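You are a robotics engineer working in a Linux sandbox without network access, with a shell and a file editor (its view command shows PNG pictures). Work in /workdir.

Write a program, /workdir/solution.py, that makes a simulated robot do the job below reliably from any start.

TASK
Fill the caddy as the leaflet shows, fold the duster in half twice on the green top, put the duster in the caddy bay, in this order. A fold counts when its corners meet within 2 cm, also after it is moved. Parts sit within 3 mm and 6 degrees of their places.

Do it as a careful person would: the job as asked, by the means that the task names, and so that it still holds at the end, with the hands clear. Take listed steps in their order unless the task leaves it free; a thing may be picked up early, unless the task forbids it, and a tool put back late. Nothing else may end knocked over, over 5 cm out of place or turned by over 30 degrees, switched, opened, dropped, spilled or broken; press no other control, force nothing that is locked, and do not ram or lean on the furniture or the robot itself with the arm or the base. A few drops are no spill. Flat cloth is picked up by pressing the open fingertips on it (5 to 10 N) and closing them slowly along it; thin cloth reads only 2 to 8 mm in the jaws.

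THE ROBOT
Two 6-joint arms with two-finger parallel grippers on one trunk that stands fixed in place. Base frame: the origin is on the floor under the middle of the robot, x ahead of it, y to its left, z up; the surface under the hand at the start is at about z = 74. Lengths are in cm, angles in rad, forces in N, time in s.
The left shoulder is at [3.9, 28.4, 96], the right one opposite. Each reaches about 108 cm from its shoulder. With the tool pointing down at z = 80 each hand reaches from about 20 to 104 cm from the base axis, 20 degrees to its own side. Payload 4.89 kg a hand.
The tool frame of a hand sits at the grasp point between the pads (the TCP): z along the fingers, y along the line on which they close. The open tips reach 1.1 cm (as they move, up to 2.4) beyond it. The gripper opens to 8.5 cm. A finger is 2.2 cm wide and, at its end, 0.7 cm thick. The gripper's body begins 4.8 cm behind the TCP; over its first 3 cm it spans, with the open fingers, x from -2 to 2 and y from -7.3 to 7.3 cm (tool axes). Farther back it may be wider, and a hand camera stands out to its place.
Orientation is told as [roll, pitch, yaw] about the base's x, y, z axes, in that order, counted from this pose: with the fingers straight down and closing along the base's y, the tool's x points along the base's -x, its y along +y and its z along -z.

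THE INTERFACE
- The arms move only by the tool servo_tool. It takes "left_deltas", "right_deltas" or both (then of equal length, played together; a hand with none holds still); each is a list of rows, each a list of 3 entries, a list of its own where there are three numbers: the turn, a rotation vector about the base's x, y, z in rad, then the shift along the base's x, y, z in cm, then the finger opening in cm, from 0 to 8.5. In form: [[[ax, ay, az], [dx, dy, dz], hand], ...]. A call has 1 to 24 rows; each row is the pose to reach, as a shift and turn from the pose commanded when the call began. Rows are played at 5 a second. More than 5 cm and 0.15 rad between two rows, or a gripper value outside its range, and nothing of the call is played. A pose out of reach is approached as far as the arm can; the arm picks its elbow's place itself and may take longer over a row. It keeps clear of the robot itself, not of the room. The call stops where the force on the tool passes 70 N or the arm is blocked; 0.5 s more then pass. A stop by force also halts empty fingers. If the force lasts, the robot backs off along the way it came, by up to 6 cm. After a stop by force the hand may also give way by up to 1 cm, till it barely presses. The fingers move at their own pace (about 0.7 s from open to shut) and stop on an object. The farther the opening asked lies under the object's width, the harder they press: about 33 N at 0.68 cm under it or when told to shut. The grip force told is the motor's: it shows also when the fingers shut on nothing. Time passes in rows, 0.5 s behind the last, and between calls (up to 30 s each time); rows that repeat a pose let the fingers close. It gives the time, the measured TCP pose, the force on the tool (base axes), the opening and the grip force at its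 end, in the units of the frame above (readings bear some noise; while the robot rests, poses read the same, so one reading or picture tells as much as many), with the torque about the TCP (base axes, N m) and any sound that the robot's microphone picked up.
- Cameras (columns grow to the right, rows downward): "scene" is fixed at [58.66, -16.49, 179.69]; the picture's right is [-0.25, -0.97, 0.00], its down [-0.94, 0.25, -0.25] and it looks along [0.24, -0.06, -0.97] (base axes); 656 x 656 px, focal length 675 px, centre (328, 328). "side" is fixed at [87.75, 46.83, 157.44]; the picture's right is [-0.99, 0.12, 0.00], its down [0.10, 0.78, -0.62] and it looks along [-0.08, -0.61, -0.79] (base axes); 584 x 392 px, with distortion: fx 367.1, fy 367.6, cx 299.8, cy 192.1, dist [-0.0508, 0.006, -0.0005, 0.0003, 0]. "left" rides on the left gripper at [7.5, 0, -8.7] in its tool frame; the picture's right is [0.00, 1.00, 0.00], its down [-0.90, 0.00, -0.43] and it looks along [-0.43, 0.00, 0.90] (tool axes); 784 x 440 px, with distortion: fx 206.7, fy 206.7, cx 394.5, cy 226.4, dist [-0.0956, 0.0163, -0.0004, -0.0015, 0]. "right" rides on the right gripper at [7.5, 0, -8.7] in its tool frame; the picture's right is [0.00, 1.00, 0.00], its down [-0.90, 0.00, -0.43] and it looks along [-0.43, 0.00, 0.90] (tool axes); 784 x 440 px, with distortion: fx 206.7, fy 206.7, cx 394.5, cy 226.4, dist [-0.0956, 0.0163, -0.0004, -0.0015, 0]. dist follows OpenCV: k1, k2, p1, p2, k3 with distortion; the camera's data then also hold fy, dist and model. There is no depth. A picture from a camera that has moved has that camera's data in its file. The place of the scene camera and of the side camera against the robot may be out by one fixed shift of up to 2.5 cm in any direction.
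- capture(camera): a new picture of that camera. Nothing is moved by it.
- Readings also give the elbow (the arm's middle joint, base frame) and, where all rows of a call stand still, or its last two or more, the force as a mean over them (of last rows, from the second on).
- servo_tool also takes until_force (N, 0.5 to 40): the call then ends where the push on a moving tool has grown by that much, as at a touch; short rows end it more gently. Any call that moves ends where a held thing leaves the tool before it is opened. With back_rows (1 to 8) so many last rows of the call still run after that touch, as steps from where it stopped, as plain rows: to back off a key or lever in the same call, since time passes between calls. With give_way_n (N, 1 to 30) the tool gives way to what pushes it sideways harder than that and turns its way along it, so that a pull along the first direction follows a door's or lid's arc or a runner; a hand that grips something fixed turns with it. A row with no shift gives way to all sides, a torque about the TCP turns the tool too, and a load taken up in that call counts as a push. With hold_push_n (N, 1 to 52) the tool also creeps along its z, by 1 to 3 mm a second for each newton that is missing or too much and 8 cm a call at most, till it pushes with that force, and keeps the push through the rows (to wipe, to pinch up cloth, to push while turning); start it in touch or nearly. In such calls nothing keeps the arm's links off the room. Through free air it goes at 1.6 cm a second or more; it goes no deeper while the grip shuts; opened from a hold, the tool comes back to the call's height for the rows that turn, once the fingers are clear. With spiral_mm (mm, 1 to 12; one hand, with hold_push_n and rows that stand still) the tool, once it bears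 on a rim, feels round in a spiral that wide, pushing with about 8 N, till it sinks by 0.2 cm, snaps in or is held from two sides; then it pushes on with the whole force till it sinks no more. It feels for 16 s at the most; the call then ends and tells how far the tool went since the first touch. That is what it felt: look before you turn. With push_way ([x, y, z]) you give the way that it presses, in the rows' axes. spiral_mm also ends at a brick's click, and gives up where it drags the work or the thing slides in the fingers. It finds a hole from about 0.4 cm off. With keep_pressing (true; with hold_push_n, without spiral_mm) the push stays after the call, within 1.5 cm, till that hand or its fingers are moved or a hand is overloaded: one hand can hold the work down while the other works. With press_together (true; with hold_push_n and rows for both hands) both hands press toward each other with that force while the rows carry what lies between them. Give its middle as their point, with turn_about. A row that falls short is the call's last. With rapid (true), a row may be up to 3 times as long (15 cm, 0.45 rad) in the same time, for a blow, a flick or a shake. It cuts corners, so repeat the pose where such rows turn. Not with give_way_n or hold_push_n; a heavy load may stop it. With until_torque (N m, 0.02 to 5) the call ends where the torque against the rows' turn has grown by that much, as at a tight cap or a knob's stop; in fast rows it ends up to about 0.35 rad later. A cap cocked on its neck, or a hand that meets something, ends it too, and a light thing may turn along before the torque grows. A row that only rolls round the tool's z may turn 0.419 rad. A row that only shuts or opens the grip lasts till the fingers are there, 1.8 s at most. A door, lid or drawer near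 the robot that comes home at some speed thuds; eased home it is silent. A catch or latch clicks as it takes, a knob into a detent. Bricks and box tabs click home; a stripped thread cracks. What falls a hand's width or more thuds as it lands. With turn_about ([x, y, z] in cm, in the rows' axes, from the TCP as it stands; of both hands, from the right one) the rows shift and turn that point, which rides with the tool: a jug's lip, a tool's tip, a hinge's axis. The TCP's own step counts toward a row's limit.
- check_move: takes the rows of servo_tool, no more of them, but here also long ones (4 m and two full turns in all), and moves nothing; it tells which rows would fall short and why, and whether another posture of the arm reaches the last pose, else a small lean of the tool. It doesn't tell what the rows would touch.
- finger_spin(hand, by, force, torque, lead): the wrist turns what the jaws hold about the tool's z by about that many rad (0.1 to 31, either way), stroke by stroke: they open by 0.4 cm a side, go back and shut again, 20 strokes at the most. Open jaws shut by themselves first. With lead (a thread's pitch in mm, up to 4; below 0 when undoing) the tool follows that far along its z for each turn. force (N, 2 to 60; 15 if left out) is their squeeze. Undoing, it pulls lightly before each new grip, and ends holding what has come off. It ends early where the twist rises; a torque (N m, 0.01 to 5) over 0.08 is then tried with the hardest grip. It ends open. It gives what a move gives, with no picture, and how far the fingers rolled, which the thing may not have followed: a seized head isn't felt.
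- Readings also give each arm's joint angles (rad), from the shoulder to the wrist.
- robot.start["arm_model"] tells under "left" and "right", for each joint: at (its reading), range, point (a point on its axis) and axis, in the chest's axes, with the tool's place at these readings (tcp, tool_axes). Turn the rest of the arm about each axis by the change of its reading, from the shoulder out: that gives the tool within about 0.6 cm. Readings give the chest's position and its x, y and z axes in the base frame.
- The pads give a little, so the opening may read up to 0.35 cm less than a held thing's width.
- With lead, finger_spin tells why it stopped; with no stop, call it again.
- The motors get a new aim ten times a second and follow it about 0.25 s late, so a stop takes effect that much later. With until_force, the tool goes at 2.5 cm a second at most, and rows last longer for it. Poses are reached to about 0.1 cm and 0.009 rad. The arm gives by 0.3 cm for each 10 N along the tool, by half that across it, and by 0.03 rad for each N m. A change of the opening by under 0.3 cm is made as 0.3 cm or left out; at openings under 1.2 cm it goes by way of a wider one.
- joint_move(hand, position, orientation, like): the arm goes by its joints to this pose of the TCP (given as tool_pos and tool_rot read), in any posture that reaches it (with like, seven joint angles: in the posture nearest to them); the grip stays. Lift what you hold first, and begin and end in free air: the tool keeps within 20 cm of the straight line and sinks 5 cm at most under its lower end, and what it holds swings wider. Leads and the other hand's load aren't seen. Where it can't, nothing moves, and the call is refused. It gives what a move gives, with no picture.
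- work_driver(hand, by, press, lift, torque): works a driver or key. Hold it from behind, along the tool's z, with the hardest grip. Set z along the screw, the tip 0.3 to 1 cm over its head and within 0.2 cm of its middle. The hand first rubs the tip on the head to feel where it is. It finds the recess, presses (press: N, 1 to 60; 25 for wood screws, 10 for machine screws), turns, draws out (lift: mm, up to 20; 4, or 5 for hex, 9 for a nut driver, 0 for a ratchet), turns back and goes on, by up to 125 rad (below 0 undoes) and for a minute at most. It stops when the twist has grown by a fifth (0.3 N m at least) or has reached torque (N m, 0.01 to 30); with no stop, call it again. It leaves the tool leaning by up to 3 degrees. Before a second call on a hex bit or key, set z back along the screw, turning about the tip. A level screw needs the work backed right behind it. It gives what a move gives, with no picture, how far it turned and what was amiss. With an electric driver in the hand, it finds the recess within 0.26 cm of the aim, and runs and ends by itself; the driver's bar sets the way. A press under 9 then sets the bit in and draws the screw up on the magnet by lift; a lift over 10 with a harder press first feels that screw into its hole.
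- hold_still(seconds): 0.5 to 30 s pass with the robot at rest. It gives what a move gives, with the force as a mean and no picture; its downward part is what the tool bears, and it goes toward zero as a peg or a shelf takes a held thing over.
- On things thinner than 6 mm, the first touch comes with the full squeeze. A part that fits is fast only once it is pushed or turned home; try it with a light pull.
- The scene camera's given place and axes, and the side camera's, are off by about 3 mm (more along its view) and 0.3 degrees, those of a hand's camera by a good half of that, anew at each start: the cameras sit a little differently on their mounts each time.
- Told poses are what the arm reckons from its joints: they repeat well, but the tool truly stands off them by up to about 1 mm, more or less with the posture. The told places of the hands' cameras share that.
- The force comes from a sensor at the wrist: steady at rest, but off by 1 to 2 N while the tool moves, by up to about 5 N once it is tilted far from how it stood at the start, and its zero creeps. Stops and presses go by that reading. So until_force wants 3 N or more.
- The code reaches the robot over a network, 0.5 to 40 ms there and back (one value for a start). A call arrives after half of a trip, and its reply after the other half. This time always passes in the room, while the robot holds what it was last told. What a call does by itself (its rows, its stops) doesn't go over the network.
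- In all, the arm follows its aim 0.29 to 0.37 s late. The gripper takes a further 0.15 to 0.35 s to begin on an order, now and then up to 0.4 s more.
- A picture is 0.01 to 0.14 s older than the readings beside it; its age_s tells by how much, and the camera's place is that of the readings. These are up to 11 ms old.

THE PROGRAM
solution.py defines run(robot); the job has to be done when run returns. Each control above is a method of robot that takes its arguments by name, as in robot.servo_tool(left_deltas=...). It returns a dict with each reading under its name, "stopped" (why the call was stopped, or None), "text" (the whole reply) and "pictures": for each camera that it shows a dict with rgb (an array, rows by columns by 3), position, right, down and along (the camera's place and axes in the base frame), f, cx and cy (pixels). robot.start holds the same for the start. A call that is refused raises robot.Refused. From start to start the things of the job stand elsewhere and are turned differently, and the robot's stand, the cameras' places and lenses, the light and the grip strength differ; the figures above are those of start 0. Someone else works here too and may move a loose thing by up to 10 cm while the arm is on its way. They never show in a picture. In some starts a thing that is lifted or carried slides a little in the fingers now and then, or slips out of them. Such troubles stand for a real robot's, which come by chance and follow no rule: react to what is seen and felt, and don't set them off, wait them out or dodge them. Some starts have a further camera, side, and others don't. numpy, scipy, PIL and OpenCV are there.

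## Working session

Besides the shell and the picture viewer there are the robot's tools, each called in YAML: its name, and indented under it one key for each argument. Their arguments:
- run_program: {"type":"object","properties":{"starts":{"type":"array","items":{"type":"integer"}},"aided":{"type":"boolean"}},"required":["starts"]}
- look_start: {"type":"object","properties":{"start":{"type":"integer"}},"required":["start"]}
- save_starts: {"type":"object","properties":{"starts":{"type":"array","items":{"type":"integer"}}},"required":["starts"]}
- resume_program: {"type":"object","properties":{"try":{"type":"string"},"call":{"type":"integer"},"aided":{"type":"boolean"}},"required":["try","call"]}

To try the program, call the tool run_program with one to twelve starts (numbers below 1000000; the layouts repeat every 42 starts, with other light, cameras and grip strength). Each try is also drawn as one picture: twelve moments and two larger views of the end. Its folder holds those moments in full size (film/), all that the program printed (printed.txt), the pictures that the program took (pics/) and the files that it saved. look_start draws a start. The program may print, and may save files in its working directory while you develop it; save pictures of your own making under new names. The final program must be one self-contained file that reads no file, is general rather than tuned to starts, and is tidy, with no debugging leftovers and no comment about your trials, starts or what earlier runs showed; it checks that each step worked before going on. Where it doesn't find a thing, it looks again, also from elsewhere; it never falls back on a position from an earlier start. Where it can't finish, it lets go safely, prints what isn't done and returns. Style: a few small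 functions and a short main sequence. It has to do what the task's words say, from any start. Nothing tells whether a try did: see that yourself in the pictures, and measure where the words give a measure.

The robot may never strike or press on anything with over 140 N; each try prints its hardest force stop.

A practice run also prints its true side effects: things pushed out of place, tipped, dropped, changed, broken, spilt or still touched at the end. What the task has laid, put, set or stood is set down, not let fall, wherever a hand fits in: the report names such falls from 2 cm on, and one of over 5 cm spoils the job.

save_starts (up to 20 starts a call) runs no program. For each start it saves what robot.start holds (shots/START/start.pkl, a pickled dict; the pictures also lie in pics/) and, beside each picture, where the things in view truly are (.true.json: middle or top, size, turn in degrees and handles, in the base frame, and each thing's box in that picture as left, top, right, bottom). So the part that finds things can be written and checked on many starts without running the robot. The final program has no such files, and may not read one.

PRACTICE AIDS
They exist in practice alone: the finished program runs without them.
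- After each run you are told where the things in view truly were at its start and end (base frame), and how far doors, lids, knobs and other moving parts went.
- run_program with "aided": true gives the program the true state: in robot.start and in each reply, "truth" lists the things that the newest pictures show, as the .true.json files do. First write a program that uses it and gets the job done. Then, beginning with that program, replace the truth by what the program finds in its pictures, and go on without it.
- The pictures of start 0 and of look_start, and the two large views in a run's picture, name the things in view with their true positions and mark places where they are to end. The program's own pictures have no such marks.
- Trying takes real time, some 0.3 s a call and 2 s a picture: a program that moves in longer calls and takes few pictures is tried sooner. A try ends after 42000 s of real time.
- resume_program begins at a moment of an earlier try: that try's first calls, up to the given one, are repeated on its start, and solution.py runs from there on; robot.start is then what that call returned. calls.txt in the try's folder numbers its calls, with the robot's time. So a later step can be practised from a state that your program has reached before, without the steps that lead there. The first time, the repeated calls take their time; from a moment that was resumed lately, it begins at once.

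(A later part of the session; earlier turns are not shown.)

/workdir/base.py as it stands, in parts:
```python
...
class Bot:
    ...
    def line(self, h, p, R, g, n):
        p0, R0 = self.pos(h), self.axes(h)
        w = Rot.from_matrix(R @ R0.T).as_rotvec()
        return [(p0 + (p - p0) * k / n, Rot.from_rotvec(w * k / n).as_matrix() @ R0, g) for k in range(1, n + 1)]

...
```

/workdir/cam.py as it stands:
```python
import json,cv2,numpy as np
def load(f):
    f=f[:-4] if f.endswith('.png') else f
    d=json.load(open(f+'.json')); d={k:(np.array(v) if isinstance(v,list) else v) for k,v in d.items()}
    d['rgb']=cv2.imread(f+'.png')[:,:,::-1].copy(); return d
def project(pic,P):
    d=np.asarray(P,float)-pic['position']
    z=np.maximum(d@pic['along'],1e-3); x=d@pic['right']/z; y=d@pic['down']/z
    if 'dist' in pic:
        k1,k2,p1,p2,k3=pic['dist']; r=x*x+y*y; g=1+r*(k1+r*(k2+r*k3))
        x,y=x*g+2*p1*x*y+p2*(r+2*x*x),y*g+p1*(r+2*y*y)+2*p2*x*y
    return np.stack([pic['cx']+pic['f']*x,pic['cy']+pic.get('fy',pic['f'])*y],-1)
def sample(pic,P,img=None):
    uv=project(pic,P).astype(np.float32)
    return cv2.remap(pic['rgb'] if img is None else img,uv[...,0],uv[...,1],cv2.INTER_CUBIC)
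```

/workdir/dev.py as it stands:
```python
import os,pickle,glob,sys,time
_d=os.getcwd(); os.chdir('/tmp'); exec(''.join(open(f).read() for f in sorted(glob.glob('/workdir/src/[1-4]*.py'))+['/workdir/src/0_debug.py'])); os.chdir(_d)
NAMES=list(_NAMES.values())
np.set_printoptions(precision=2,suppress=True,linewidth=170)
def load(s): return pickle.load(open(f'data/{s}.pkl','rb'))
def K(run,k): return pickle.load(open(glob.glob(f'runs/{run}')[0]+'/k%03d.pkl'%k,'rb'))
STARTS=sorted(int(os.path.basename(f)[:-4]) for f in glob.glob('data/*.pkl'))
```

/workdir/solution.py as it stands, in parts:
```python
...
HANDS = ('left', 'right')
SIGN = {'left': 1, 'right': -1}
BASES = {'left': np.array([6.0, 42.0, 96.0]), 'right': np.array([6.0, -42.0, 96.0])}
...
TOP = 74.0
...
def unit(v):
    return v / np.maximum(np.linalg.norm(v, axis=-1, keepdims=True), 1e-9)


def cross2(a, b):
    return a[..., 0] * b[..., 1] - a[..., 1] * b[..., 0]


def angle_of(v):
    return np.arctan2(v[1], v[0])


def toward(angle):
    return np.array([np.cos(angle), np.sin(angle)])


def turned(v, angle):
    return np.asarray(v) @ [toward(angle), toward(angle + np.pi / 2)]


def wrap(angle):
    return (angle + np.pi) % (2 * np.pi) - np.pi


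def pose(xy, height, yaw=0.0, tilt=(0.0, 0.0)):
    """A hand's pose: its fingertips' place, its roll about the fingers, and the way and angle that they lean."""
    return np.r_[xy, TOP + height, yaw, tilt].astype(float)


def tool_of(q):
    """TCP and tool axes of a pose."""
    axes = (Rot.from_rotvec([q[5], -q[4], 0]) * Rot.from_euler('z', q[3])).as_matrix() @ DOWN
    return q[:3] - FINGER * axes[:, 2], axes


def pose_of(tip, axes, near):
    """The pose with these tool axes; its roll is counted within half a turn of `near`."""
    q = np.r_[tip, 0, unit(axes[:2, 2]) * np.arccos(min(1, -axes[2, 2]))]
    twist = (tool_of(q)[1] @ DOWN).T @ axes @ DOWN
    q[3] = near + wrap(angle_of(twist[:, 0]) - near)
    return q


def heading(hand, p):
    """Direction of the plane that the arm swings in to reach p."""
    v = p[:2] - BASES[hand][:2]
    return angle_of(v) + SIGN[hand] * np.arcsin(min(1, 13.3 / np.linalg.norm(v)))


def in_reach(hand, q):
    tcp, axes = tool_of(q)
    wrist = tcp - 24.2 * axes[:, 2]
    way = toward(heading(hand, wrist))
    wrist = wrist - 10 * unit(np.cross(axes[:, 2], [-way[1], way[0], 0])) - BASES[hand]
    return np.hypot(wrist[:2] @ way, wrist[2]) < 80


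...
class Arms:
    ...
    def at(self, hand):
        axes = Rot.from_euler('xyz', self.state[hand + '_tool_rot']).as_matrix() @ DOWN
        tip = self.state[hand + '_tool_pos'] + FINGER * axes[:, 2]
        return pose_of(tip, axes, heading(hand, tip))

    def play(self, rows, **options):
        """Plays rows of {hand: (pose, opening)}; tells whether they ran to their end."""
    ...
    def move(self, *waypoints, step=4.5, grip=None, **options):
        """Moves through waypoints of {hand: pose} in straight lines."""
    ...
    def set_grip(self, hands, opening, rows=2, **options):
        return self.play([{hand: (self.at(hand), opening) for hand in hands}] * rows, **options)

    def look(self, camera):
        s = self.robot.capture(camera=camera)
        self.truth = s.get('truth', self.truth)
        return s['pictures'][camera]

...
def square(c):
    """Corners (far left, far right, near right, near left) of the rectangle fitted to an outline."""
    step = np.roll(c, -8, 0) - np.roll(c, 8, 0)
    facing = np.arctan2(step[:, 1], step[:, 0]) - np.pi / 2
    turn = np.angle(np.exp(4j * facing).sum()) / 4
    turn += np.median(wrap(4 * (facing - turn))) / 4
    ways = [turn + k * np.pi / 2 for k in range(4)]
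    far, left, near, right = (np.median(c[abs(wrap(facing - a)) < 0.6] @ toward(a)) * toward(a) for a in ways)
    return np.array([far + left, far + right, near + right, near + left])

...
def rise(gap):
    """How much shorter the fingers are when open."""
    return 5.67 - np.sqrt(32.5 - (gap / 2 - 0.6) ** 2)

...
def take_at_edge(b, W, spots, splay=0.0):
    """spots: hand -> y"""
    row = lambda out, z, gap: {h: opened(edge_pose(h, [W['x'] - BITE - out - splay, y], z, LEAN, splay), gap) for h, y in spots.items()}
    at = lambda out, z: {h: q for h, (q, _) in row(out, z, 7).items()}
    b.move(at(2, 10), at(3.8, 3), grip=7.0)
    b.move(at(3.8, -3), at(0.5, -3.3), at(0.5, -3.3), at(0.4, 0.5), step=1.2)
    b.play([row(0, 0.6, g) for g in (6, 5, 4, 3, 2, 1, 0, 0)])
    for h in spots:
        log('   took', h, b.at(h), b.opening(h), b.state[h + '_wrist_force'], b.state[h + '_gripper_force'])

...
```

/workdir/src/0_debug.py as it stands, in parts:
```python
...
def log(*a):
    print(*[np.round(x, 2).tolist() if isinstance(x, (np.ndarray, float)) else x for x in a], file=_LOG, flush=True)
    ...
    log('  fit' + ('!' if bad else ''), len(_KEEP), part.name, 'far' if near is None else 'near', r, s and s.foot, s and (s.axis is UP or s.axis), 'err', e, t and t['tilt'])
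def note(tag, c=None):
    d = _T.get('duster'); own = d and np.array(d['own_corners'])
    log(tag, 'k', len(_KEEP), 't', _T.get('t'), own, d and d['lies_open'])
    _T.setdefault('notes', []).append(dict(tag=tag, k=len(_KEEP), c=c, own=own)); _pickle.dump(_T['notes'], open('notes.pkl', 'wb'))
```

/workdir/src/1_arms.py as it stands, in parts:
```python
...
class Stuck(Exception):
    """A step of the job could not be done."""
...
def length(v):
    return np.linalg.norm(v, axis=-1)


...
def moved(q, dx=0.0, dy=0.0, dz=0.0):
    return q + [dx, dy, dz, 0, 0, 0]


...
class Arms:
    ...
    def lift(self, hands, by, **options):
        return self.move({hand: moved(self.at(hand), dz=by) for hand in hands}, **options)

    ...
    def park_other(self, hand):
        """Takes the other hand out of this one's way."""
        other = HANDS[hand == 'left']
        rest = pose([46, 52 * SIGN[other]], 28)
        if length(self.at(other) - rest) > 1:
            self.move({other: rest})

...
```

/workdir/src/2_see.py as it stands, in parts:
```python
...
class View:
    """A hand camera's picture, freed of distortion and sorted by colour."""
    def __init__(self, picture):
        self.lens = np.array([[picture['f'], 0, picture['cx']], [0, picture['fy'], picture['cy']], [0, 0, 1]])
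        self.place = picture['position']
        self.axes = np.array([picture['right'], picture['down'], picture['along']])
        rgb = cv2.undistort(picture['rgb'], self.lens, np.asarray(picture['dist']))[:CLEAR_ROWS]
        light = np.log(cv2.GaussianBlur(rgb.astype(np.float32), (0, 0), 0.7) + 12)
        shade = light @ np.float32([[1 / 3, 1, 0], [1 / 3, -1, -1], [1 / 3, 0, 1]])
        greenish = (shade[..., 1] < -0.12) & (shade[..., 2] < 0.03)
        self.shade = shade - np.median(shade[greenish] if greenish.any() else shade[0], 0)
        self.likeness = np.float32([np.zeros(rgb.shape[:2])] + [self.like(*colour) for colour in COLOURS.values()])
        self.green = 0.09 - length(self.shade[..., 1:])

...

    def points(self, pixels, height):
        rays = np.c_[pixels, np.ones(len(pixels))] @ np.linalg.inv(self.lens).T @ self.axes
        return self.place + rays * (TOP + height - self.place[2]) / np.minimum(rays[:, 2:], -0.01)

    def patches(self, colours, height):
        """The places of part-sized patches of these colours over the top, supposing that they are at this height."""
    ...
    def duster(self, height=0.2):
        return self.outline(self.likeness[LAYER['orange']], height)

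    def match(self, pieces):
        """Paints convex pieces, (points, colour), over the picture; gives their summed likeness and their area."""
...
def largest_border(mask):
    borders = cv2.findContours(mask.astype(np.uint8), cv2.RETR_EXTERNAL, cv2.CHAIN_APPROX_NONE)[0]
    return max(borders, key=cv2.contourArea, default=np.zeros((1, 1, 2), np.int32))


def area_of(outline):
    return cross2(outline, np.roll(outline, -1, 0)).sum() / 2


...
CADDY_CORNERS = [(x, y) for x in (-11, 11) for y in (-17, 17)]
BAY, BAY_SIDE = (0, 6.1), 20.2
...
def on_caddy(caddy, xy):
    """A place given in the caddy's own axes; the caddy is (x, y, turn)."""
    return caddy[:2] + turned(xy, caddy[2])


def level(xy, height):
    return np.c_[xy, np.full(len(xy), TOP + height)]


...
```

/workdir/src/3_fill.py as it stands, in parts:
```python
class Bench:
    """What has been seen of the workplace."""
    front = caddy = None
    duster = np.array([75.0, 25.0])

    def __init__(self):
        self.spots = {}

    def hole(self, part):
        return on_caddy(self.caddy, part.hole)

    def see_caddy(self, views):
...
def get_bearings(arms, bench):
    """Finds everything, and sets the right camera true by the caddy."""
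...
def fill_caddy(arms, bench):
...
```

View /workdir/v/m.png

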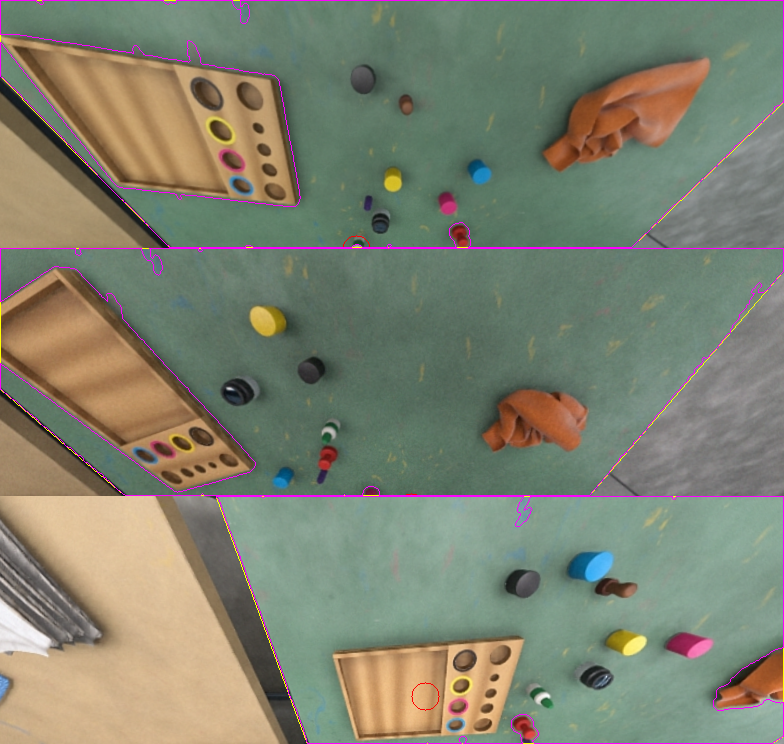

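```bash
cd /workdir && cat > src/4_duster.py <<'E'

# ---------------------------------------------------------------- the duster's shape

SIDE = 29.4
Tip = namedtuple('Tip', 'index place inward angle')
Hem = namedtuple('Hem', 'flaw left right')
Lead = namedtuple('Lead', 'near way span')      # the side or corner to be taken: its middle, the way into the cloth, its length


def tips_of(outline):
    """The pointed places of an outline."""
    def opening(begin, end):
        ahead, back = (unit(np.roll(outline, k * end, 0) - np.roll(outline, k * begin, 0)) for k in (-1, 1))
        return unit(ahead + back), np.arctan2(cross2(ahead, back), np.sum(ahead * back, 1)) % (2 * np.pi)
    (inward, bluntness), (_, angle) = opening(0, 10), opening(3, 14)
    found = (bluntness == minimum_filter1d(bluntness, 21, mode='wrap')) & (bluntness < 2.5)
    return [Tip(k, outline[k] - 0.25 * inward[k], inward[k], angle[k]) for k in np.flatnonzero(found)]


def hems_of(outline):
    """Pairs of tips, the best first: the flaw is near 0 for two square corners with a straight, whole side between."""
    hems = []
    for left, right in permutations(tips_of(outline), 2):
        side = right.place - left.place
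        between = np.roll(outline, -left.index, 0)[:(right.index - left.index) % len(outline) + 1]
        bow = np.abs(cross2(unit(side), between - left.place)).max()
        if 22 < length(side) < 38 and bow < 4:
            skew = sum(max(abs(tip.angle - 1.55) - 0.1, 0) for tip in (left, right))
            hems.append(Hem(0.5 * abs(length(side) - SIDE) + 0.5 * bow + 2 * skew, left, right))
    return sorted(hems, key=lambda hem: hem.flaw)


def rectangle(outline, way):
    """The rectangle that fits an outline: its middle, its axis nearest to `way`, its sides, and the worst misfit."""
    facing = angle_of(np.roll(outline, -8, 0) - np.roll(outline, 8, 0)) - np.pi / 2
    way += np.angle(np.exp(4j * (facing - way)).sum()) / 4
    way += np.median(wrap(4 * (facing - way))) / 4
    points = turned(outline, -way)
    low, high = np.percentile(points, [8, 92], axis=0)
    misfit = np.abs(np.maximum(points - high, low - points).max(1)).max()
    return turned((low + high) / 2, way), way, high - low, misfit


def lead_of(outline, folds, way):
    """Where the duster is to be taken next. None if its outline isn't what so many neat folds give."""
    if folds == 0:
        sides = [Lead((hem.left.place + hem.right.place) / 2, angle_of(hem.left.place - hem.right.place) - np.pi / 2,
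                      length(hem.left.place - hem.right.place)) for hem in hems_of(outline) if hem.flaw < 1.2]
        return min(sides, key=lambda lead: abs(wrap(lead.way)), default=None)
    diagonal = np.pi / 4 * (folds - 1)
    centre, way, sides, misfit = rectangle(outline, way - diagonal)
    log('   rectangle', centre, way, sides, misfit)
    if misfit > 1.5 or np.any(abs(sides - [SIDE / folds, SIDE / 2]) > [1.4 / folds ** 0.5, 0.9]):
        return None
    if folds == 1:
        return Lead(centre - toward(way) * sides[0] / 2, way, sides[1])
    return Lead(centre - turned(sides / 2, way), way + diagonal, 0)


def see_duster(arms, bench):
    """The duster's whole outline, sought where it was last and then all over the top."""
    others = [(bench.front + ahead, bench.lane + left) for left in (0, 25, -25, -50) for ahead in (17, 32)]
    for place in [bench.duster, *others]:
        for _ in range(3):
            hand = 'left' if place[1] > bench.lane - 22 else 'right'
            arms.park_other(hand)
            view = arms.look(hand, pose([np.clip(place[0] + 3, bench.front + 12, 94), place[1]], 32))
            outline = view.duster()
            if outline is None:
                break
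            place = bench.duster = outline.mean(0)
            if view.shows(level(outline, 0.2)):
                return outline
    raise Stuck('the duster was not found')


# ---------------------------------------------------------------- opening the duster out

def pinch_pose(hand, tip, gap):
    """Fingertips on the cloth, closing from the tip inward as far as the arm's reach allows. None if out of reach."""
    place = tip.place + (gap / 2 + 1.0) * tip.inward
    ahead = heading(hand, place)
    turn = wrap(2 * (angle_of(tip.inward) + np.pi / 2 - ahead)) / 2
    for lean, most in ((0, np.pi), (0.2, 0.7), (0.4, 0.5), (0.6, 0.3)):
        yaw = ahead + np.clip(turn, -most, most)
        q = pose(place, 1.1 * np.sin(lean) - rise(gap), yaw, lean * toward(yaw))
        if in_reach(hand, q):
            return q
    return None


def pinch(arms, tips):
    """Presses open fingertips on tips of the cloth, {hand: tip}, and shuts them; tells whether all hold."""
    for gap in (4.4, 6.5):
        poses = {hand: pinch_pose(hand, tip, gap) for hand, tip in tips.items()}
        if any(q is None for q in poses.values()):
            return False
        arms.move(*[{hand: moved(q, dz=dz) for hand, q in poses.items()} for dz in (13, 6)], grip=gap)
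        for hand, q in poses.items():
            arms.move({hand: moved(q, dz=-0.8)}, step=0.45, until_force=4)
        arms.set_grip(tips, gap, 2, hold_push_n=7, **DOWNWARD)
        across = {hand: toward(q[3] + np.pi / 2) for hand, q in poses.items()}
        inward = {hand: across[hand] * (across[hand] @ tip.inward) for hand, tip in tips.items()}
        arms.play([{hand: (moved(arms.at(hand), *inward[hand] * (gap - now) / 2), now) for hand in tips}
                   for now in (*np.linspace(gap, 0, 8), 0)], hold_push_n=7, **DOWNWARD)
        log('   pinch', *[np.r_[arms.at(h)[:4], arms.opening(h)] for h in tips])
        tips = {hand: tip for hand, tip in tips.items() if arms.opening(hand) < 0.08}
        if not tips:
            return True
    return False


def sweep(arms, bench, hands, *stops, turn=0.0):
    """Moves hands as one through stops (behind the front edge, left of the lane, height), turning on the way to the first."""
    start = {hand: arms.at(hand) for hand in hands}
    centre = np.mean([q[:3] for q in start.values()], 0)
    stops = np.add(stops, [bench.front, bench.lane, TOP])
    legs = [(centre + (stops[0] - centre) * share, turn * share) for share in (0.25, 0.5, 0.75)]
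    return arms.move(*[{hand: pose(place[:2] + turned(q[:2] - centre[:2], angle), place[2] - TOP, q[3] + angle)
                        for hand, q in start.items()} for place, angle in legs + [(stop, turn) for stop in stops]], step=3.5)


def let_go(arms, hands):
    arms.set_grip(hands, 3.5)
    arms.lift(hands, 14)


def put_down(arms, bench, hands):
    """Brings whatever the hands still hold over the top, lays it down and lets go."""
    for stops in (((10, 0, 42), (12, 0, 40)), ((30, 0, 3),)):
        sweep(arms, bench, hands, *stops) or sweep(arms, bench, hands, stops[-1])
    let_go(arms, hands)
    bench.duster = np.array([bench.front + 20, bench.lane])


def trail(arms, bench, tip):
    """Lets the duster hang from one tip and draws it out along the top, so that a corner comes last."""
    for hand in HANDS:
        if pinch_pose(hand, tip, 4.4) is not None:
            arms.park_other(hand)
            if pinch(arms, {hand: tip}) and arms.lift([hand], 22, step=3):
                turn = heading(hand, np.array([bench.front + 17, bench.lane])) - arms.at(hand)[3]
                sweep(arms, bench, [hand], (17, -12, 43), (17, -14, 41), (17, 6, 18), (17, 22, 6), (17, 34, 2), turn=turn)
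                bench.duster = np.array([bench.front + 17, bench.lane + 12])
            return let_go(arms, [hand])


def spread(arms, bench, first, second):
    """Holds the duster up by two tips and draws it over the front edge onto the top. False if they are out of reach."""
    choices = [dict(zip(HANDS, tips)) for tips in ((first, second), (second, first))]
    choices = [tips for tips in choices if all(pinch_pose(hand, tip, 4.4) is not None for hand, tip in tips.items())]
    if not choices:
        return False
    tips = min(choices, key=lambda tips: sum(length(tip.place - BASES[hand][:2]) ** 4 for hand, tip in tips.items()))
    if pinch(arms, tips) and arms.lift(HANDS, 10, step=2.5):
        turn = wrap(np.pi / 2 - angle_of(arms.at('left') - arms.at('right')))
        if not (sweep(arms, bench, HANDS, (8, 0, 34), turn=turn)
                and sweep(arms, bench, HANDS, (-5, 0, 34), (-5, 0, 20), (12, 0, 12), (26, 0, 4.5), (33, 0, 1.5))):
            put_down(arms, bench, HANDS)
            return True
        bench.duster = np.array([bench.front + 19, bench.lane])
    log('   laid', [arms.opening(h) for h in HANDS])
    let_go(arms, HANDS)
    return True


def open_out(arms, bench, outline, round_):
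    """One move toward a duster that shows a whole, straight side."""
    tips = tips_of(outline)

    def is_fresh(tip):
        return all(length(tip.place - place) > 7 for place in bench.let_go_at)
    pairs = [(hem.flaw + 1.5 * (2 - is_fresh(hem.left) - is_fresh(hem.right)), hem.left, hem.right) for hem in hems_of(outline)]
    ends = max(combinations(tips, 2), key=lambda ends: length(ends[0].place - ends[1].place), default=None)
    if ends and length(ends[0].place - ends[1].place) > 35:
        shoulder = max(tips, key=lambda tip: abs(cross2(ends[1].place - ends[0].place, tip.place - ends[0].place)))
        end = max(ends, key=lambda end: length(end.place - shoulder.place))
        pairs += [(2.5, end, shoulder)] if shoulder.index not in (ends[0].index, ends[1].index) else []
    pairs = sorted((pair for pair in pairs if pair[0] < 4 and bench.spreads < 3), key=lambda pair: pair[0])
    log('   pairs', *[np.r_[p[0], p[1].place, p[2].place] for p in pairs[:2]], 'area', area_of(outline))
    mark(*[t.place for t in pairs[0][1:]]) if pairs else None  #D
    if any(spread(arms, bench, *pair[1:]) for pair in pairs):
        bench.spreads += 1
    elif tips:
        centre = outline.mean(0)
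        tip = max(tips, key=lambda tip: length(tip.place - centre) - 4 * tip.angle + 7 * is_fresh(tip))
        mark(tip.place)  #D
        trail(arms, bench, tip)
        bench.spreads = 0
    bench.let_go_at = [arms.at(hand)[:2] for hand in HANDS]


# ---------------------------------------------------------------- folding and stowing

OVERHANG = (2.5, 2.6, 4.0)      # as seen from above, after 0, 1 and 2 folds
INSET = 1.7                     # from a corner to the middle of the fingers that hold it


def slide(arms, bench, start, turn, end):
    """Presses two fingertips on the cloth and slides it to `end`, turning it on the way."""
    hand, gap = 'left', 8.0
    yaw = heading(hand, start) - turn / 2
    yaw += wrap(2 * (np.pi / 2 - turn - yaw)) / 2
    arms.park_other(hand)
    arms.move(*[{hand: pose(start, height - rise(gap), yaw)} for height in (12, 3.5)], grip=gap)
    arms.move({hand: pose(start, -0.3 - rise(gap), yaw)}, step=0.6, until_force=3)
    arms.set_grip([hand], gap, hold_push_n=5, **DOWNWARD)
    for place in (np.maximum(end, [bench.front + 9, -np.inf]), end):
        arms.move({hand: pose(place, arms.at(hand)[2] - TOP, yaw + turn)}, step=1.2, hold_push_n=5, **DOWNWARD)
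    arms.lift([hand], 10)


def bring_to_edge(arms, bench, lead, folds):
    """Slides the duster till its lead overhangs the front edge; tells whether it did so already."""
    turn, goal = wrap(-lead.way), np.array([bench.front - OVERHANG[folds], bench.lane])
    if abs(lead.near[0] - goal[0]) + abs(turn) * max(lead.span, 10) / 2 < 0.9 and abs(lead.near[1] - goal[1]) < 4:
        return True
    inside, goal = (7.5, goal) if abs(turn) < 0.3 else ((14.7, 14.7, 10.4)[folds], goal + [8, 0])
    log('   slide', lead.near, turn)
    slide(arms, bench, lead.near + inside * toward(lead.way), turn, goal + [inside, 0])
    bench.duster = goal + [14.7, 0]
    return False


def opened(q, gap):
    """The row that opens a leaning hand while its lower fingertip stays in place."""
    axes = tool_of(q)[1]
    return moved(q, *(axes[:, 1] * np.sign(axes[2, 1]) * gap / 2 + axes[:, 2] * rise(gap))), gap


def edge_pose(hand, xy, height, lean, splay):
    """A hand that holds the cloth's near edge by its faces, with its camera outward."""
    axes = Rot.from_euler('zxy', [-SIGN[hand] * np.pi / 2, -SIGN[hand] * splay, -lean]).as_matrix() @ HAND_DOWN
    return pose_of(np.r_[xy, TOP + height], axes, 0)


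def scoop(arms, bench, places, splay=0.0):
    """Takes the overhanging cloth from below at {hand: y}; tells whether all hands hold it."""
    def row(out, height, gap):
        return {hand: opened(edge_pose(hand, [bench.front - 0.5 - splay - out, y], height, 0.85, splay), gap)
                for hand, y in places.items()}

    def through(*stops):
        return [{hand: q for hand, (q, _) in row(*stop, 7).items()} for stop in stops]
    if (arms.move(*through((2, 12), (3.8, 3)), grip=7)
            and arms.move(*through((3.8, -3), (0.5, -3.3), (0.5, -3.3), (0.4, 0.5)), step=1.2)
            and arms.play([row(0, 0.6, gap) for gap in (6, 5, 4, 3, 2, 1, 0, 0)])
            and all(arms.opening(hand) > 0.06 for hand in places)):
        log('   scooped', *[np.r_[arms.opening(h), arms.state[h + '_wrist_force']] for h in places])
        return True
    log('   scoop failed', *[np.r_[arms.opening(h), arms.state[h + '_wrist_force']] for h in places])
    arms.move(*through((0.4, 0.5), (0.5, -3.3), (3.8, -3), (3.8, 12)), step=1.5, grip=7)
    return False


def trailing_corners(arms, expected, span):
    """The corners that lie on the top while the others are held over them. None unless both lie open."""
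    corners = {}
    for hand, place in expected.items():
        outline = arms.look(hand).duster()
        note('trail ' + hand, outline)
        tips = [tip for tip in ([] if outline is None else tips_of(outline))
                if abs(tip.angle - 1.55) < 0.35 and tip.inward @ [1, -SIGN[hand]] > 1.25 and length(tip.place - place) < 6]
        log('   tips', *[np.r_[t.place, t.angle] for t in tips_of(outline) if length(t.place - place) < 8]) if outline is not None else None
        if not tips:
            return None
        corners[hand] = min(tips, key=lambda tip: tip.place[0]).place
    return corners if abs(length(corners['left'] - corners['right']) - span - 0.2) < 1.2 else None


def fold(arms, bench, lead):
    """Takes the lead's two corners, lays the duster out and brings them back onto the other two."""
    splay = 0.25 if lead.span < 22 else 0.0
    corners = {hand: lead.near + turned([0, SIGN[hand] * lead.span / 2], lead.way) for hand in HANDS}
    if not scoop(arms, bench, {hand: corners[hand][1] - SIGN[hand] * INSET for hand in HANDS}, splay):
        return False
    hold = {hand: [bench.front + 0.8 - splay - corners[hand][0], -SIGN[hand] * INSET] for hand in HANDS}
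    ends = {hand: np.array([bench.front + 4, corners[hand][1]]) for hand in HANDS}

    def through(*stops, step=3):
        return arms.move(*[{hand: edge_pose(hand, ends[hand] + hold[hand] + [ahead, 0], height, lean, splay)
                            for hand in HANDS} for ahead, height, lean in stops], step=step, settle=1)

    def arc(angle, lean):
        return 12 * (1 + np.cos(angle)), 1 + 10.8 * np.sin(angle), lean
    held = through((-4, 10, 0.8), (1, 24, 0.2))
    for _ in range(3):
        held = (held and through((-2, 30.5, 0)) and through((-10, 30.5, 0))
                and through((-10, 20, 0), (6, 12, -0.2), (22, 7, -0.2)) and through(arc(1.2, -0.1), arc(1.57, 0), arc(1.9, 0.2)))
        seen = held and trailing_corners(arms, ends, lead.span)
        if seen:
            ends = seen
            held = through(arc(2.4, 0.5), arc(2.75, 0.65), arc(np.pi, 0.75), step=2)
            break
    if not (held and seen):
        put_down(arms, bench, HANDS)
        return False
    arms.play([{hand: opened(arms.at(hand), 2.4) for hand in HANDS}] * 4)
    arms.move(*[{hand: moved(arms.at(hand), 0, SIGN[hand] * out, up) for hand in HANDS}
                for out, up in ((3.5, 0), (4.5, 4), (5, 12))], step=1.2)
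    bench.duster = np.array([bench.front + 12, bench.lane])
    return True


def carry_to_bay(arms, bench, lead):
    """Takes the folded duster by its four corners and lays it along a diagonal of the bay."""
    hand, bay = 'right', on_caddy(bench.caddy, BAY)
    arms.park_other(hand)
    if not scoop(arms, bench, {hand: lead.near[1]}):
        return
    way = min(toward(bench.caddy[2] + np.pi / 4 + np.arange(4) * np.pi / 2), key=lambda way: way @ toward(heading(hand, bay)))
    yaw, start = np.pi / 2 + wrap(angle_of(-way)), arms.at(hand)

    def through(*stops, step):
        return arms.move(*[{hand: pose(bay + along * way, height, yaw, -lean * way)} for along, height, lean in stops],
                         step=step, settle=1)
    if not (arms.move({hand: start + [3, 0, 8, 0, -0.2, 0]}, {hand: start + [9, 0, 27, 0, -0.85, 0]}, step=3, settle=2)
            and through((-10, 28, 0), step=3.5)
            and through((-10, 18.5, 0), (-4, 15, 0.3), (4, 8, 0.55), (7, 2.6, 0.65), step=2)):
        bench.duster = arms.at(hand)[:2]
        arms.lift([hand], TOP + 30 - arms.at(hand)[2])
        return put_down(arms, bench, [hand])
    arms.play([{hand: opened(arms.at(hand), 2.0)}] * 4)
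    through((9.5, 4.8, 0.65), (10, 16, 0.3), step=1.5)
    bench.duster = bay


def in_bay(bench, outline):
    return np.abs(turned(outline - on_caddy(bench.caddy, BAY), -bench.caddy[2])).max() < BAY_SIDE / 2 + 0.5


def stow_duster(arms, bench):
    """Looks, and does the next thing that the duster needs, till it lies twice folded in the bay."""
    bench.lane = max(2, on_caddy(bench.caddy, CADDY_CORNERS)[:, 1].max() + 24)
    folds, way = 0, 0.0
    for round_ in range(ROUNDS):
        outline = see_duster(arms, bench)
        note('round %d folds %d' % (round_, folds), outline)
        lead = lead_of(outline, folds, way)
        if lead is None:
            folds = 0
            open_out(arms, bench, outline, round_)
        elif folds == 2 and in_bay(bench, outline):
            return
        elif not bring_to_edge(arms, bench, lead, folds):
            way = 0.0
        elif folds == 2:
            carry_to_bay(arms, bench, lead)
        elif fold(arms, bench, lead):
            folds += 1
            way = np.pi / 2 if folds == 1 else -np.pi / 4
    raise Stuck('the duster does not lie folded in the bay')


ROUNDS = 18


def run(robot):
    arms, bench = Arms(robot), Bench()
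    try:
        get_bearings(arms, bench)
        fill_caddy(arms, bench)
        log('FILLED', arms.state['t'])
        stow_duster(arms, bench)
        log('DONE', arms.state['t'])
    except Stuck as trouble:
        print('Not done:', trouble)
    for hand in HANDS:
        arms.park_other(hand)
E
python - <<'E'
s=open('/workdir/src/2_see.py').read()
s=s.replace('''    def points(self, pixels, height):''','''    def shows(self, points):
        """Whether all the points are well inside the picture."""
        pixels = self.pixels(points)
        return np.all((pixels > 4) & (pixels < np.subtract(self.green.shape[::-1], 5)))

    def points(self, pixels, height):''')
open('/workdir/src/2_see.py','w').write(s)
s=open('/workdir/src/3_fill.py').read()
s=s.replace('''    front = caddy = None
''','''    front = caddy = lane = None
    spreads, let_go_at = 0, ()
''')
open('/workdir/src/3_fill.py','w').write(s)
s=open('/workdir/src/0_debug.py').read()
s=s[:s.index('def note')]+'''def note(tag, c=None):
    d = _T.get('duster'); own = d and np.array(d['own_corners'])
    log(tag, 'k', len(_KEEP), 't', _T.get('t'), own if own is None else str(own.round(1).tolist()).replace(' ', ''), d and d['lies_open'])
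    _T.setdefault('notes', []).append(dict(tag=tag, k=len(_KEEP), c=c, own=own, marks=[])); _pickle.dump(_T['notes'], open('notes.pkl', 'wb'))
def mark(*p):
    _T['notes'][-1]['marks'] = p; _pickle.dump(_T['notes'], open('notes.pkl', 'wb'))
'''
open('/workdir/src/0_debug.py','w').write(s)
E
cat > build.py <<'E'
import sys,glob,re
src=''.join(open(f).read() for f in sorted(glob.glob('/workdir/src/[1-4]*.py')))
if 'final' in sys.argv:
    src=''.join(l for l in src.splitlines(True) if not (re.match(r'\s*(log|note)\(',l) or l.rstrip().endswith('#D')))
else:
    src+=open('/workdir/src/0_debug.py').read()
    for f in sys.argv[1:]: src+=open(f).read()
compile(src,'s','exec'); open('/workdir/solution.py','w').write(src); print(len(src.splitlines()),'lines')
E
cat > sv.py <<'E'
exec(open('dev.py').read())
from cam import sample
res=float(os.environ.get('RES',0.3)); H=int(46/res); Wd=int(50/res); N=int(os.environ.get('N',9)); SEL=os.environ.get('SEL',''); rows=[]
for d in sys.argv[1:]:
    if not os.path.exists(d+'/notes.pkl'): continue
    row=[]
    for v in pickle.load(open(d+'/notes.pkl','rb')):
        if v['c'] is None or (SEL and not re.search(SEL,v['tag'])): continue
        pic=pickle.load(open(d+'/k%03d.pkl'%v['k'],'rb'))['pic']; c=v['c']; c0=(c.max(0)+c.min(0))/2
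        if 'trail' in v['tag']: c0=pic['position'][:2]+[0,-12*np.sign(pic['along'][1]*-1)]
        u,w=np.meshgrid(25-np.arange(Wd)*res,23-np.arange(H)*res)
        im=sample(pic,np.stack([c0[0]+w,c0[1]+u,0*u+74.2],-1))[:,:,::-1].copy()
        px=lambda m:(int((25-(m[1]-c0[1]))/res),int((23-(m[0]-c0[0]))/res))
        Q=hems_of(c)
        if Q and 'folds 0' in v['tag']: cv2.line(im,px(Q[0].left.place),px(Q[0].right.place),(255,255,0),1); cv2.putText(im,'%.1f'%Q[0].flaw,(3,26),0,.4,(255,255,0))
        for t in tips_of(c): cv2.circle(im,px(t.place),2,(0,255,255),1)
        for m in v['marks']: cv2.circle(im,px(m),7,(255,0,255),1)
        if v['own'] is not None:
            for i,m in enumerate(v['own']): cv2.circle(im,px(m),2,(255,0,0),-1); cv2.putText(im,str(i),px(m),0,.4,(255,255,255))
        cv2.putText(im,d.split('start')[-1]+' '+v['tag'].replace('round ','r').replace('folds ','f'),(3,12),0,.4,(0,255,255)); row.append(im)
    rows.append(row[slice(*eval(os.environ.get('SL','None,')))])
if os.environ.get('PACK'): rows=[sum(rows,[])]
n=min(N,max(map(len,rows))); rows=[r[i:i+n] for r in rows for i in range(0,len(r),n)]
im=np.vstack([np.hstack(r+[r[0]*0]*(n-len(r))) for r in rows]); cv2.imwrite('v/m.png',im); print(im.shape)
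E
sed -i 's/^import os,pickle/import re,os,pickle/' dev.py; python build.py
```

```text
1046 lines
```

run_program:
  starts: [6,18]
  aided: true

```text
start 6: the program ran to its end; ended at 353 s after 191 calls; force stops 0; side effects: none; picture: runs/030_start6/film.png
truly, at the start (base frame, cm): caddy middle [72.4, -32.6, 75.1], turned 178.0 degrees; cyan ink pot middle [84.9, 3.5, 76.1], turned -32.0 degrees; magenta ink pot middle [75.4, -8.6, 76.1], turned 79.0 degrees; yellow ink pot middle [61.7, 8.7, 76.1], turned -135.0 degrees; black ink pot middle [57.2, -2.5, 76.1], turned 173.0 degrees; stand magnifier middle [70.8, 2.4, 76.4], turned -96.0 degrees; dropper bottle middle [92.8, -16.3, 77.5], turned -34.0 degrees; small dabber middle [69.3, 13.7, 76.6], turned -75.0 degrees; round proof stamp middle [84.5, 11.2, 76.5], turned -95.0 degrees; marking crayon middle [88.4, -3.8, 76.3], turned -116.0 degrees; duster middle [69.0, 43.5, 75.9], its own corners [[72.8, 42.4, 74.1], [76.6, 39.2, 76.4], [66.3, 50.0, 74.1], [68.5, 53.0, 74.1]], 23% lying open; green top top [87.0, 10.0, 74.0], turned -90.0 degrees; caddy bay top [72.1, -38.7, 74.8], turned 178.0 degrees
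truly, at the end (base frame, cm): caddy middle [72.4, -32.6, 75.1], turned 178.0 degrees; cyan ink pot middle [80.4, -25.7, 76.9], turned -51.0 degrees; magenta ink pot middle [75.3, -25.5, 76.9], turned 66.0 degrees; yellow ink pot middle [61.7, 8.7, 76.1], turned -135.0 degrees; black ink pot middle [57.2, -2.5, 76.1], turned 173.0 degrees; stand magnifier middle [70.8, 2.4, 76.4], turned -96.0 degrees; dropper bottle middle [92.8, -16.3, 77.5], turned -34.0 degrees; small dabber middle [69.3, 13.7, 76.6], turned -75.0 degrees; round proof stamp middle [84.5, 11.2, 76.5], turned -95.0 degrees; marking crayon middle [88.4, -3.8, 76.3], turned -116.0 degrees; duster middle [69.0, 43.5, 75.9], its own corners [[72.8, 42.4, 74.1], [76.6, 39.2, 76.4], [66.3, 50.0, 74.1], [68.5, 53.0, 74.1]], 23% lying open; green top top [87.0, 10.0, 74.0], turned -90.0 degrees; caddy bay top [72.1, -38.7, 74.8], turned 178.0 degrees
Not done: the magenta ink pot is not in its hole

start 18: the program ran to its end; ended at 442 s after 249 calls; force stops 0; side effects: none; picture: runs/030_start18/film.png
truly, at the start (base frame, cm): caddy middle [91.0, -37.5, 75.1], turned -175.0 degrees; cyan ink pot middle [68.6, -16.4, 76.1], turned 66.0 degrees; magenta ink pot middle [79.6, 7.5, 76.1], turned -118.0 degrees; yellow ink pot middle [79.2, -3.8, 76.1], turned 61.0 degrees; black ink pot middle [70.6, -25.2, 76.1], turned -110.0 degrees; stand magnifier middle [85.5, -5.5, 76.4], turned -72.0 degrees; dropper bottle middle [89.7, -14.4, 77.5], turned -82.0 degrees; small dabber middle [71.2, -11.0, 76.6], turned 116.0 degrees; round proof stamp middle [98.9, -13.4, 76.5], turned 129.0 degrees; marking crayon middle [104.8, -9.8, 76.3], turned 101.0 degrees; duster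 middle [85.6, 31.9, 76.4], its own corners [[88.1, 32.6, 74.1], [94.3, 28.8, 75.0], [77.6, 33.7, 74.1], [84.2, 43.0, 74.1]], 23% lying open; green top top [97.0, -5.0, 74.0], turned -90.0 degrees; caddy bay top [91.5, -43.6, 74.8], turned -175.0 degrees
truly, at the end (base frame, cm): caddy middle [91.0, -37.5, 75.1], turned -176.0 degrees; cyan ink pot middle [98.3, -29.7, 76.9], turned 54.0 degrees; magenta ink pot middle [93.1, -30.1, 76.9], turned -144.0 degrees; yellow ink pot middle [87.8, -30.4, 76.9], turned 42.0 degrees; black ink pot middle [82.7, -30.9, 76.9], turned -115.0 degrees; stand magnifier middle [98.2, -23.4, 77.2], turned -84.0 degrees; dropper bottle middle [93.4, -23.8, 78.3], turned -88.0 degrees; small dabber middle [89.6, -24.2, 77.4], turned 104.0 degrees; round proof stamp middle [98.9, -13.4, 76.5], turned 129.0 degrees; marking crayon middle [104.8, -9.8, 76.3], turned 101.0 degrees; duster middle [85.6, 31.9, 76.4], its own corners [[88.1, 32.6, 74.1], [94.3, 28.8, 75.0], [77.6, 33.7, 74.1], [84.2, 43.0, 74.1]], 23% lying open; green top top [97.0, -5.0, 74.0], turned -90.0 degrees; caddy bay top [91.5, -43.6, 74.8], turned -176.0 degrees
Not done: the dabber is not in its hole
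```

```bash
cd /workdir && cut -c1-170 runs/030_start6/log.txt | sed -n '1,24p'; grep -v '  fit ' runs/030_start18/log.txt | cut -c1-170 | head -20
```

```text
  fit 12 cyan ink pot far 0.86 [85.06, 3.57, 74.0] True err [0.16, 0.07, 0.0] 0
  fit 12 magenta ink pot far 0.86 [75.5, -8.59, 74.0] True err [0.1, 0.01, 0.0] 0
  fit 12 yellow ink pot far 0.74 [61.81, 8.68, 74.0] True err [0.11, -0.02, 0.0] 0
  fit 12 black ink pot far 0.69 [57.23, -2.54, 74.0] True err [0.03, -0.04, 0.0] 0
  fit 12 magnifier far 0.65 [70.95, 2.46, 74.0] True err [0.15, 0.06, 0.0] 0
  fit 12 dropper bottle far 1.15 [93.13, -16.42, 74.0] True err [0.33, -0.12, 0.0] 0
  fit! 12 dabber far 0.67 [79.04, -25.66, 80.56] [0.37, 0.03, -0.93] err [10.71, -39.28, 1.55] 0
  fit 12 crayon far 0.78 [88.74, -3.83, 74.0] True err [0.34, -0.03, 0.0] 0
  fit! 12 stamp far 0.76 [85.21, 11.45, 74.08] [-0.19, -0.11, 0.98] err [0.22, -0.03, 0.02] 0
bearings 61.77 [72.31, -32.52, 3.1] [107.69, -11.68] [-0.08, -0.04, 0.27, 0.0, -0.07, 0.01]
  fit 17 cyan ink pot near 0.95 [84.88, 3.52, 74.0] True err [-0.02, 0.02, 0.0] 0
   right pick [85.04, 3.59, 76.49, 0.38, 0.16, 0.06] aside [80.93, 0.06, 76.49, 0.36, 0.16, 0.06]
  fit 19 cyan ink pot near 0.94 [80.8, -0.04, 74.0] True err [0.0, -0.04, 0.0] 0
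  fit 22 cyan ink pot near 0.85 [80.27, -25.66, 74.8] True err [-0.13, 0.04, -0.0] 0
  fit 24 magenta ink pot near 0.92 [75.38, -8.67, 74.0] True err [-0.02, -0.07, 0.0] 0
  fit! 27 magenta ink pot near 0 None None err None 0
  fit 31 magenta ink pot far 0.68 [75.46, -25.41, 74.8] True err [0.16, 0.09, -0.0] 0
  fit 31 yellow ink pot far 0.78 [61.77, 8.67, 74.0] True err [0.07, -0.03, 0.0] 0
  fit 31 black ink pot far 0.86 [57.22, -2.6, 74.0] True err [0.02, -0.1, 0.0] 0
  fit 31 magnifier far 0.69 [70.86, 2.35, 74.0] True err [0.06, -0.05, 0.0] 0
  fit 31 dropper bottle far 1.06 [92.96, -16.38, 74.0] True err [0.16, -0.08, 0.0] 0
  fit 31 dabber far 0.62 [69.59, 13.61, 74.0] True err [0.29, -0.09, 0.0] 0
  fit 31 crayon far 0.81 [88.59, -3.99, 74.0] True err [0.19, -0.19, 0.0] 0
  fit 31 stamp far 0.78 [84.61, 11.33, 74.0] True err [0.11, 0.13, 0.0] 0
  fit! 4 dabber far 0.72 [71.23, -10.67, 73.87] [0.05, -0.15, 0.99] err [0.17, -0.06, -0.17] 0
  fit! 4 stamp far 0.81 [99.49, -13.22, 73.98] [-0.21, -0.04, 0.98] err [0.07, 0.08, -0.08] 0
bearings 61.26 [91.04, -37.6, -3.06] [87.31, 27.58] [0.1, 0.06, -0.22, -0.02, -0.03, 0.1]
   spiral [-0.0, 0.11, 0.03]
  fit! 27 black ink pot near 0.82 [82.54, -30.92, 74.8] True err [-0.26, -0.02, -0.0] 0
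   spiral [0.08, 0.0, -0.09]
  fit! 42 dabber near 0.39 [82.15, -24.9, 74.8] True err [-7.45, -0.7, -0.0] 0
  fit! 46 dabber far 0.41 [91.95, -52.47, 74.65] [-0.37, -0.13, 0.92] err [1.39, -28.61, -0.35] 0
  fit! 48 dabber near 0.38 [82.41, -48.54, 74.8] True err [-7.19, -24.34, -0.0] 0
  fit! 52 dabber far 0.45 [112.7, -10.1, 76.36] [-0.1, 0.99, 0.05] err [22.84, 16.68, -0.92] 0
  fit! 52 crayon far 0.78 [104.87, -9.77, 74.86] [-0.27, -0.01, 0.96] err [-0.56, 0.0, 0.78] 0
   SHORT [112.44, -7.52, 96.0, 0.19, 0.0, 0.0, 92.59, -31.31, 99.02, 0.9, 0.0, 0.0]
   SHORT [114.77, -14.2, 86.0, 0.19, 0.0, 0.0, 92.75, -31.12, 98.74, 0.89, 0.0, 0.0]
   SHORT [112.07, -0.46, 86.0, 0.19, 0.0, 0.0, 92.89, -30.74, 98.55, 0.89, 0.01, 0.0]
  fit! 54 dabber near 0 None None err None 0
  fit! 58 dabber far 0.53 [89.68, -24.15, 74.8] True err [0.08, 0.05, -0.0] 0
  fit! 60 dabber near 0.4 [82.2, -24.83, 74.8] True err [-7.4, -0.63, -0.0] 0
  fit! 64 dabber far 0.41 [87.14, -25.75, 72.03] [-0.22, 0.26, 0.94] err [-3.04, -0.88, -2.93] 0
  fit! 66 dabber near 0.48 [89.49, -24.23, 76.2] True err [-0.11, -0.03, 1.4] 0
  fit! 68 dabber near 0.39 [82.1, -24.8, 74.8] True err [-7.5, -0.6, -0.0] 0
```

```bash
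cd /workdir && cat > pv.py <<'E'
exec(open('dev.py').read())
ims=[]
for a in sys.argv[1:]:
    run,ks=a.split(':')
    for k in map(int,ks.split(',')):
        d=K(run,k); v=View(d['pic'])
        im=cv2.undistort(d['pic']['rgb'],v.lens,np.asarray(d['pic']['dist']))[:CLEAR_ROWS,:,::-1].copy()
        if not os.environ.get('RAW'): cv2.polylines(im,[largest_border(v.green>0)],True,(255,0,255))
        cv2.putText(im,f'{run} {k}',(3,14),0,.5,(0,255,255)); ims.append(im)
ims+=[ims[0]*0]*(len(ims)%2)
im=np.vstack([np.hstack(ims[i:i+2]) for i in range(0,len(ims),2)]); f=float(os.environ.get('F',0.7))
cv2.imwrite('v/m.png',cv2.resize(im,None,fx=f,fy=f,interpolation=cv2.INTER_AREA))
E
python pv.py 030_start6:1,2,3,4,9,10,26,27 030_start18:41,42
```

```text
(no output)
```

View /workdir/v/m.png

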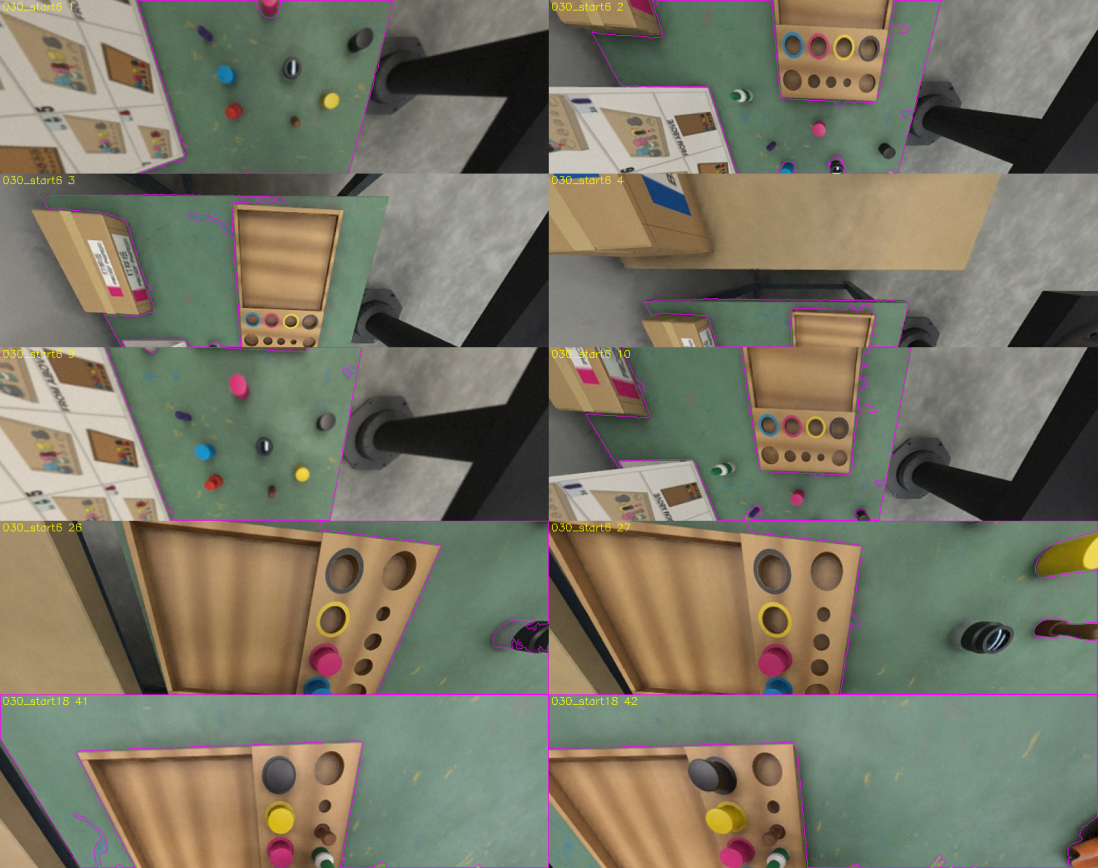

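```bash
cd /workdir && cat > t4.py <<'E'
exec(open('dev.py').read())
ims=[]
for run,k in (('030_start6',2),('030_start6',26),('030_start18',41),('030_start18',42),('030_start18',2),('030_start18',3)):
    d=K(run,k); v=View(d['pic']); T={t['name']:t for t in d['truth']}
    c=T['caddy']; c=np.r_[c['centre'][:2],np.radians(c['yaw'])]
    u,w=v.pixels(np.r_[on_caddy(c,(0,-10)),76]).astype(int); r=100 if v.place[2]<100 else 62
    im=cv2.undistort(d['pic']['rgb'],v.lens,np.asarray(d['pic']['dist']))[:CLEAR_ROWS,:,::-1].copy()
    L=lambda *cs: np.dstack([np.uint8(127+127*v.likeness[[LAYER[x] for x in cs]].max(0))]*3)
    cut=lambda a: cv2.resize(cv2.getRectSubPix(a,(2*r,2*r),(float(u),float(min(w,248-r)))),(200,200))
    ims.append(np.vstack([cut(im),cut(L('brown')),cut(L('cyan','magenta','yellow'))]))
    if run[-2:]=='18':
        p=v.pixels(np.array(T['small dabber']['centre'])+[0,0,2.6]).astype(int); 
        if p[1]<248: print('dabber top',v.shade[p[1],p[0]])
    p=v.pixels(np.r_[on_caddy(c,PARTS[8].hole),75]).astype(int)
    if p[1]<248: print('hole',v.shade[p[1],p[0]])
    print([len(v.patches([x],3)) for x in ('cyan','magenta','yellow')])
cv2.imwrite('v/m.png',np.hstack(ims))
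E
python t4.py
```

```text
hole [ 0.14  0.43 -0.08]
[1, 3, 0]
hole [ 0.04  0.42 -0.14]
[0, 0, 0]
dabber top [-0.34  0.54 -0.11]
hole [-0.05  0.39 -0.13]
[0, 1, 1]
dabber top [-0.48  0.52 -0.13]
hole [-0.04  0.37 -0.13]
[0, 0, 1]
dabber top [-0.1   0.5  -0.05]
hole [-0.01  0.41 -0.15]
[2, 1, 2]
hole [-0.05  0.42 -0.15]
[1, 2, 1]
```

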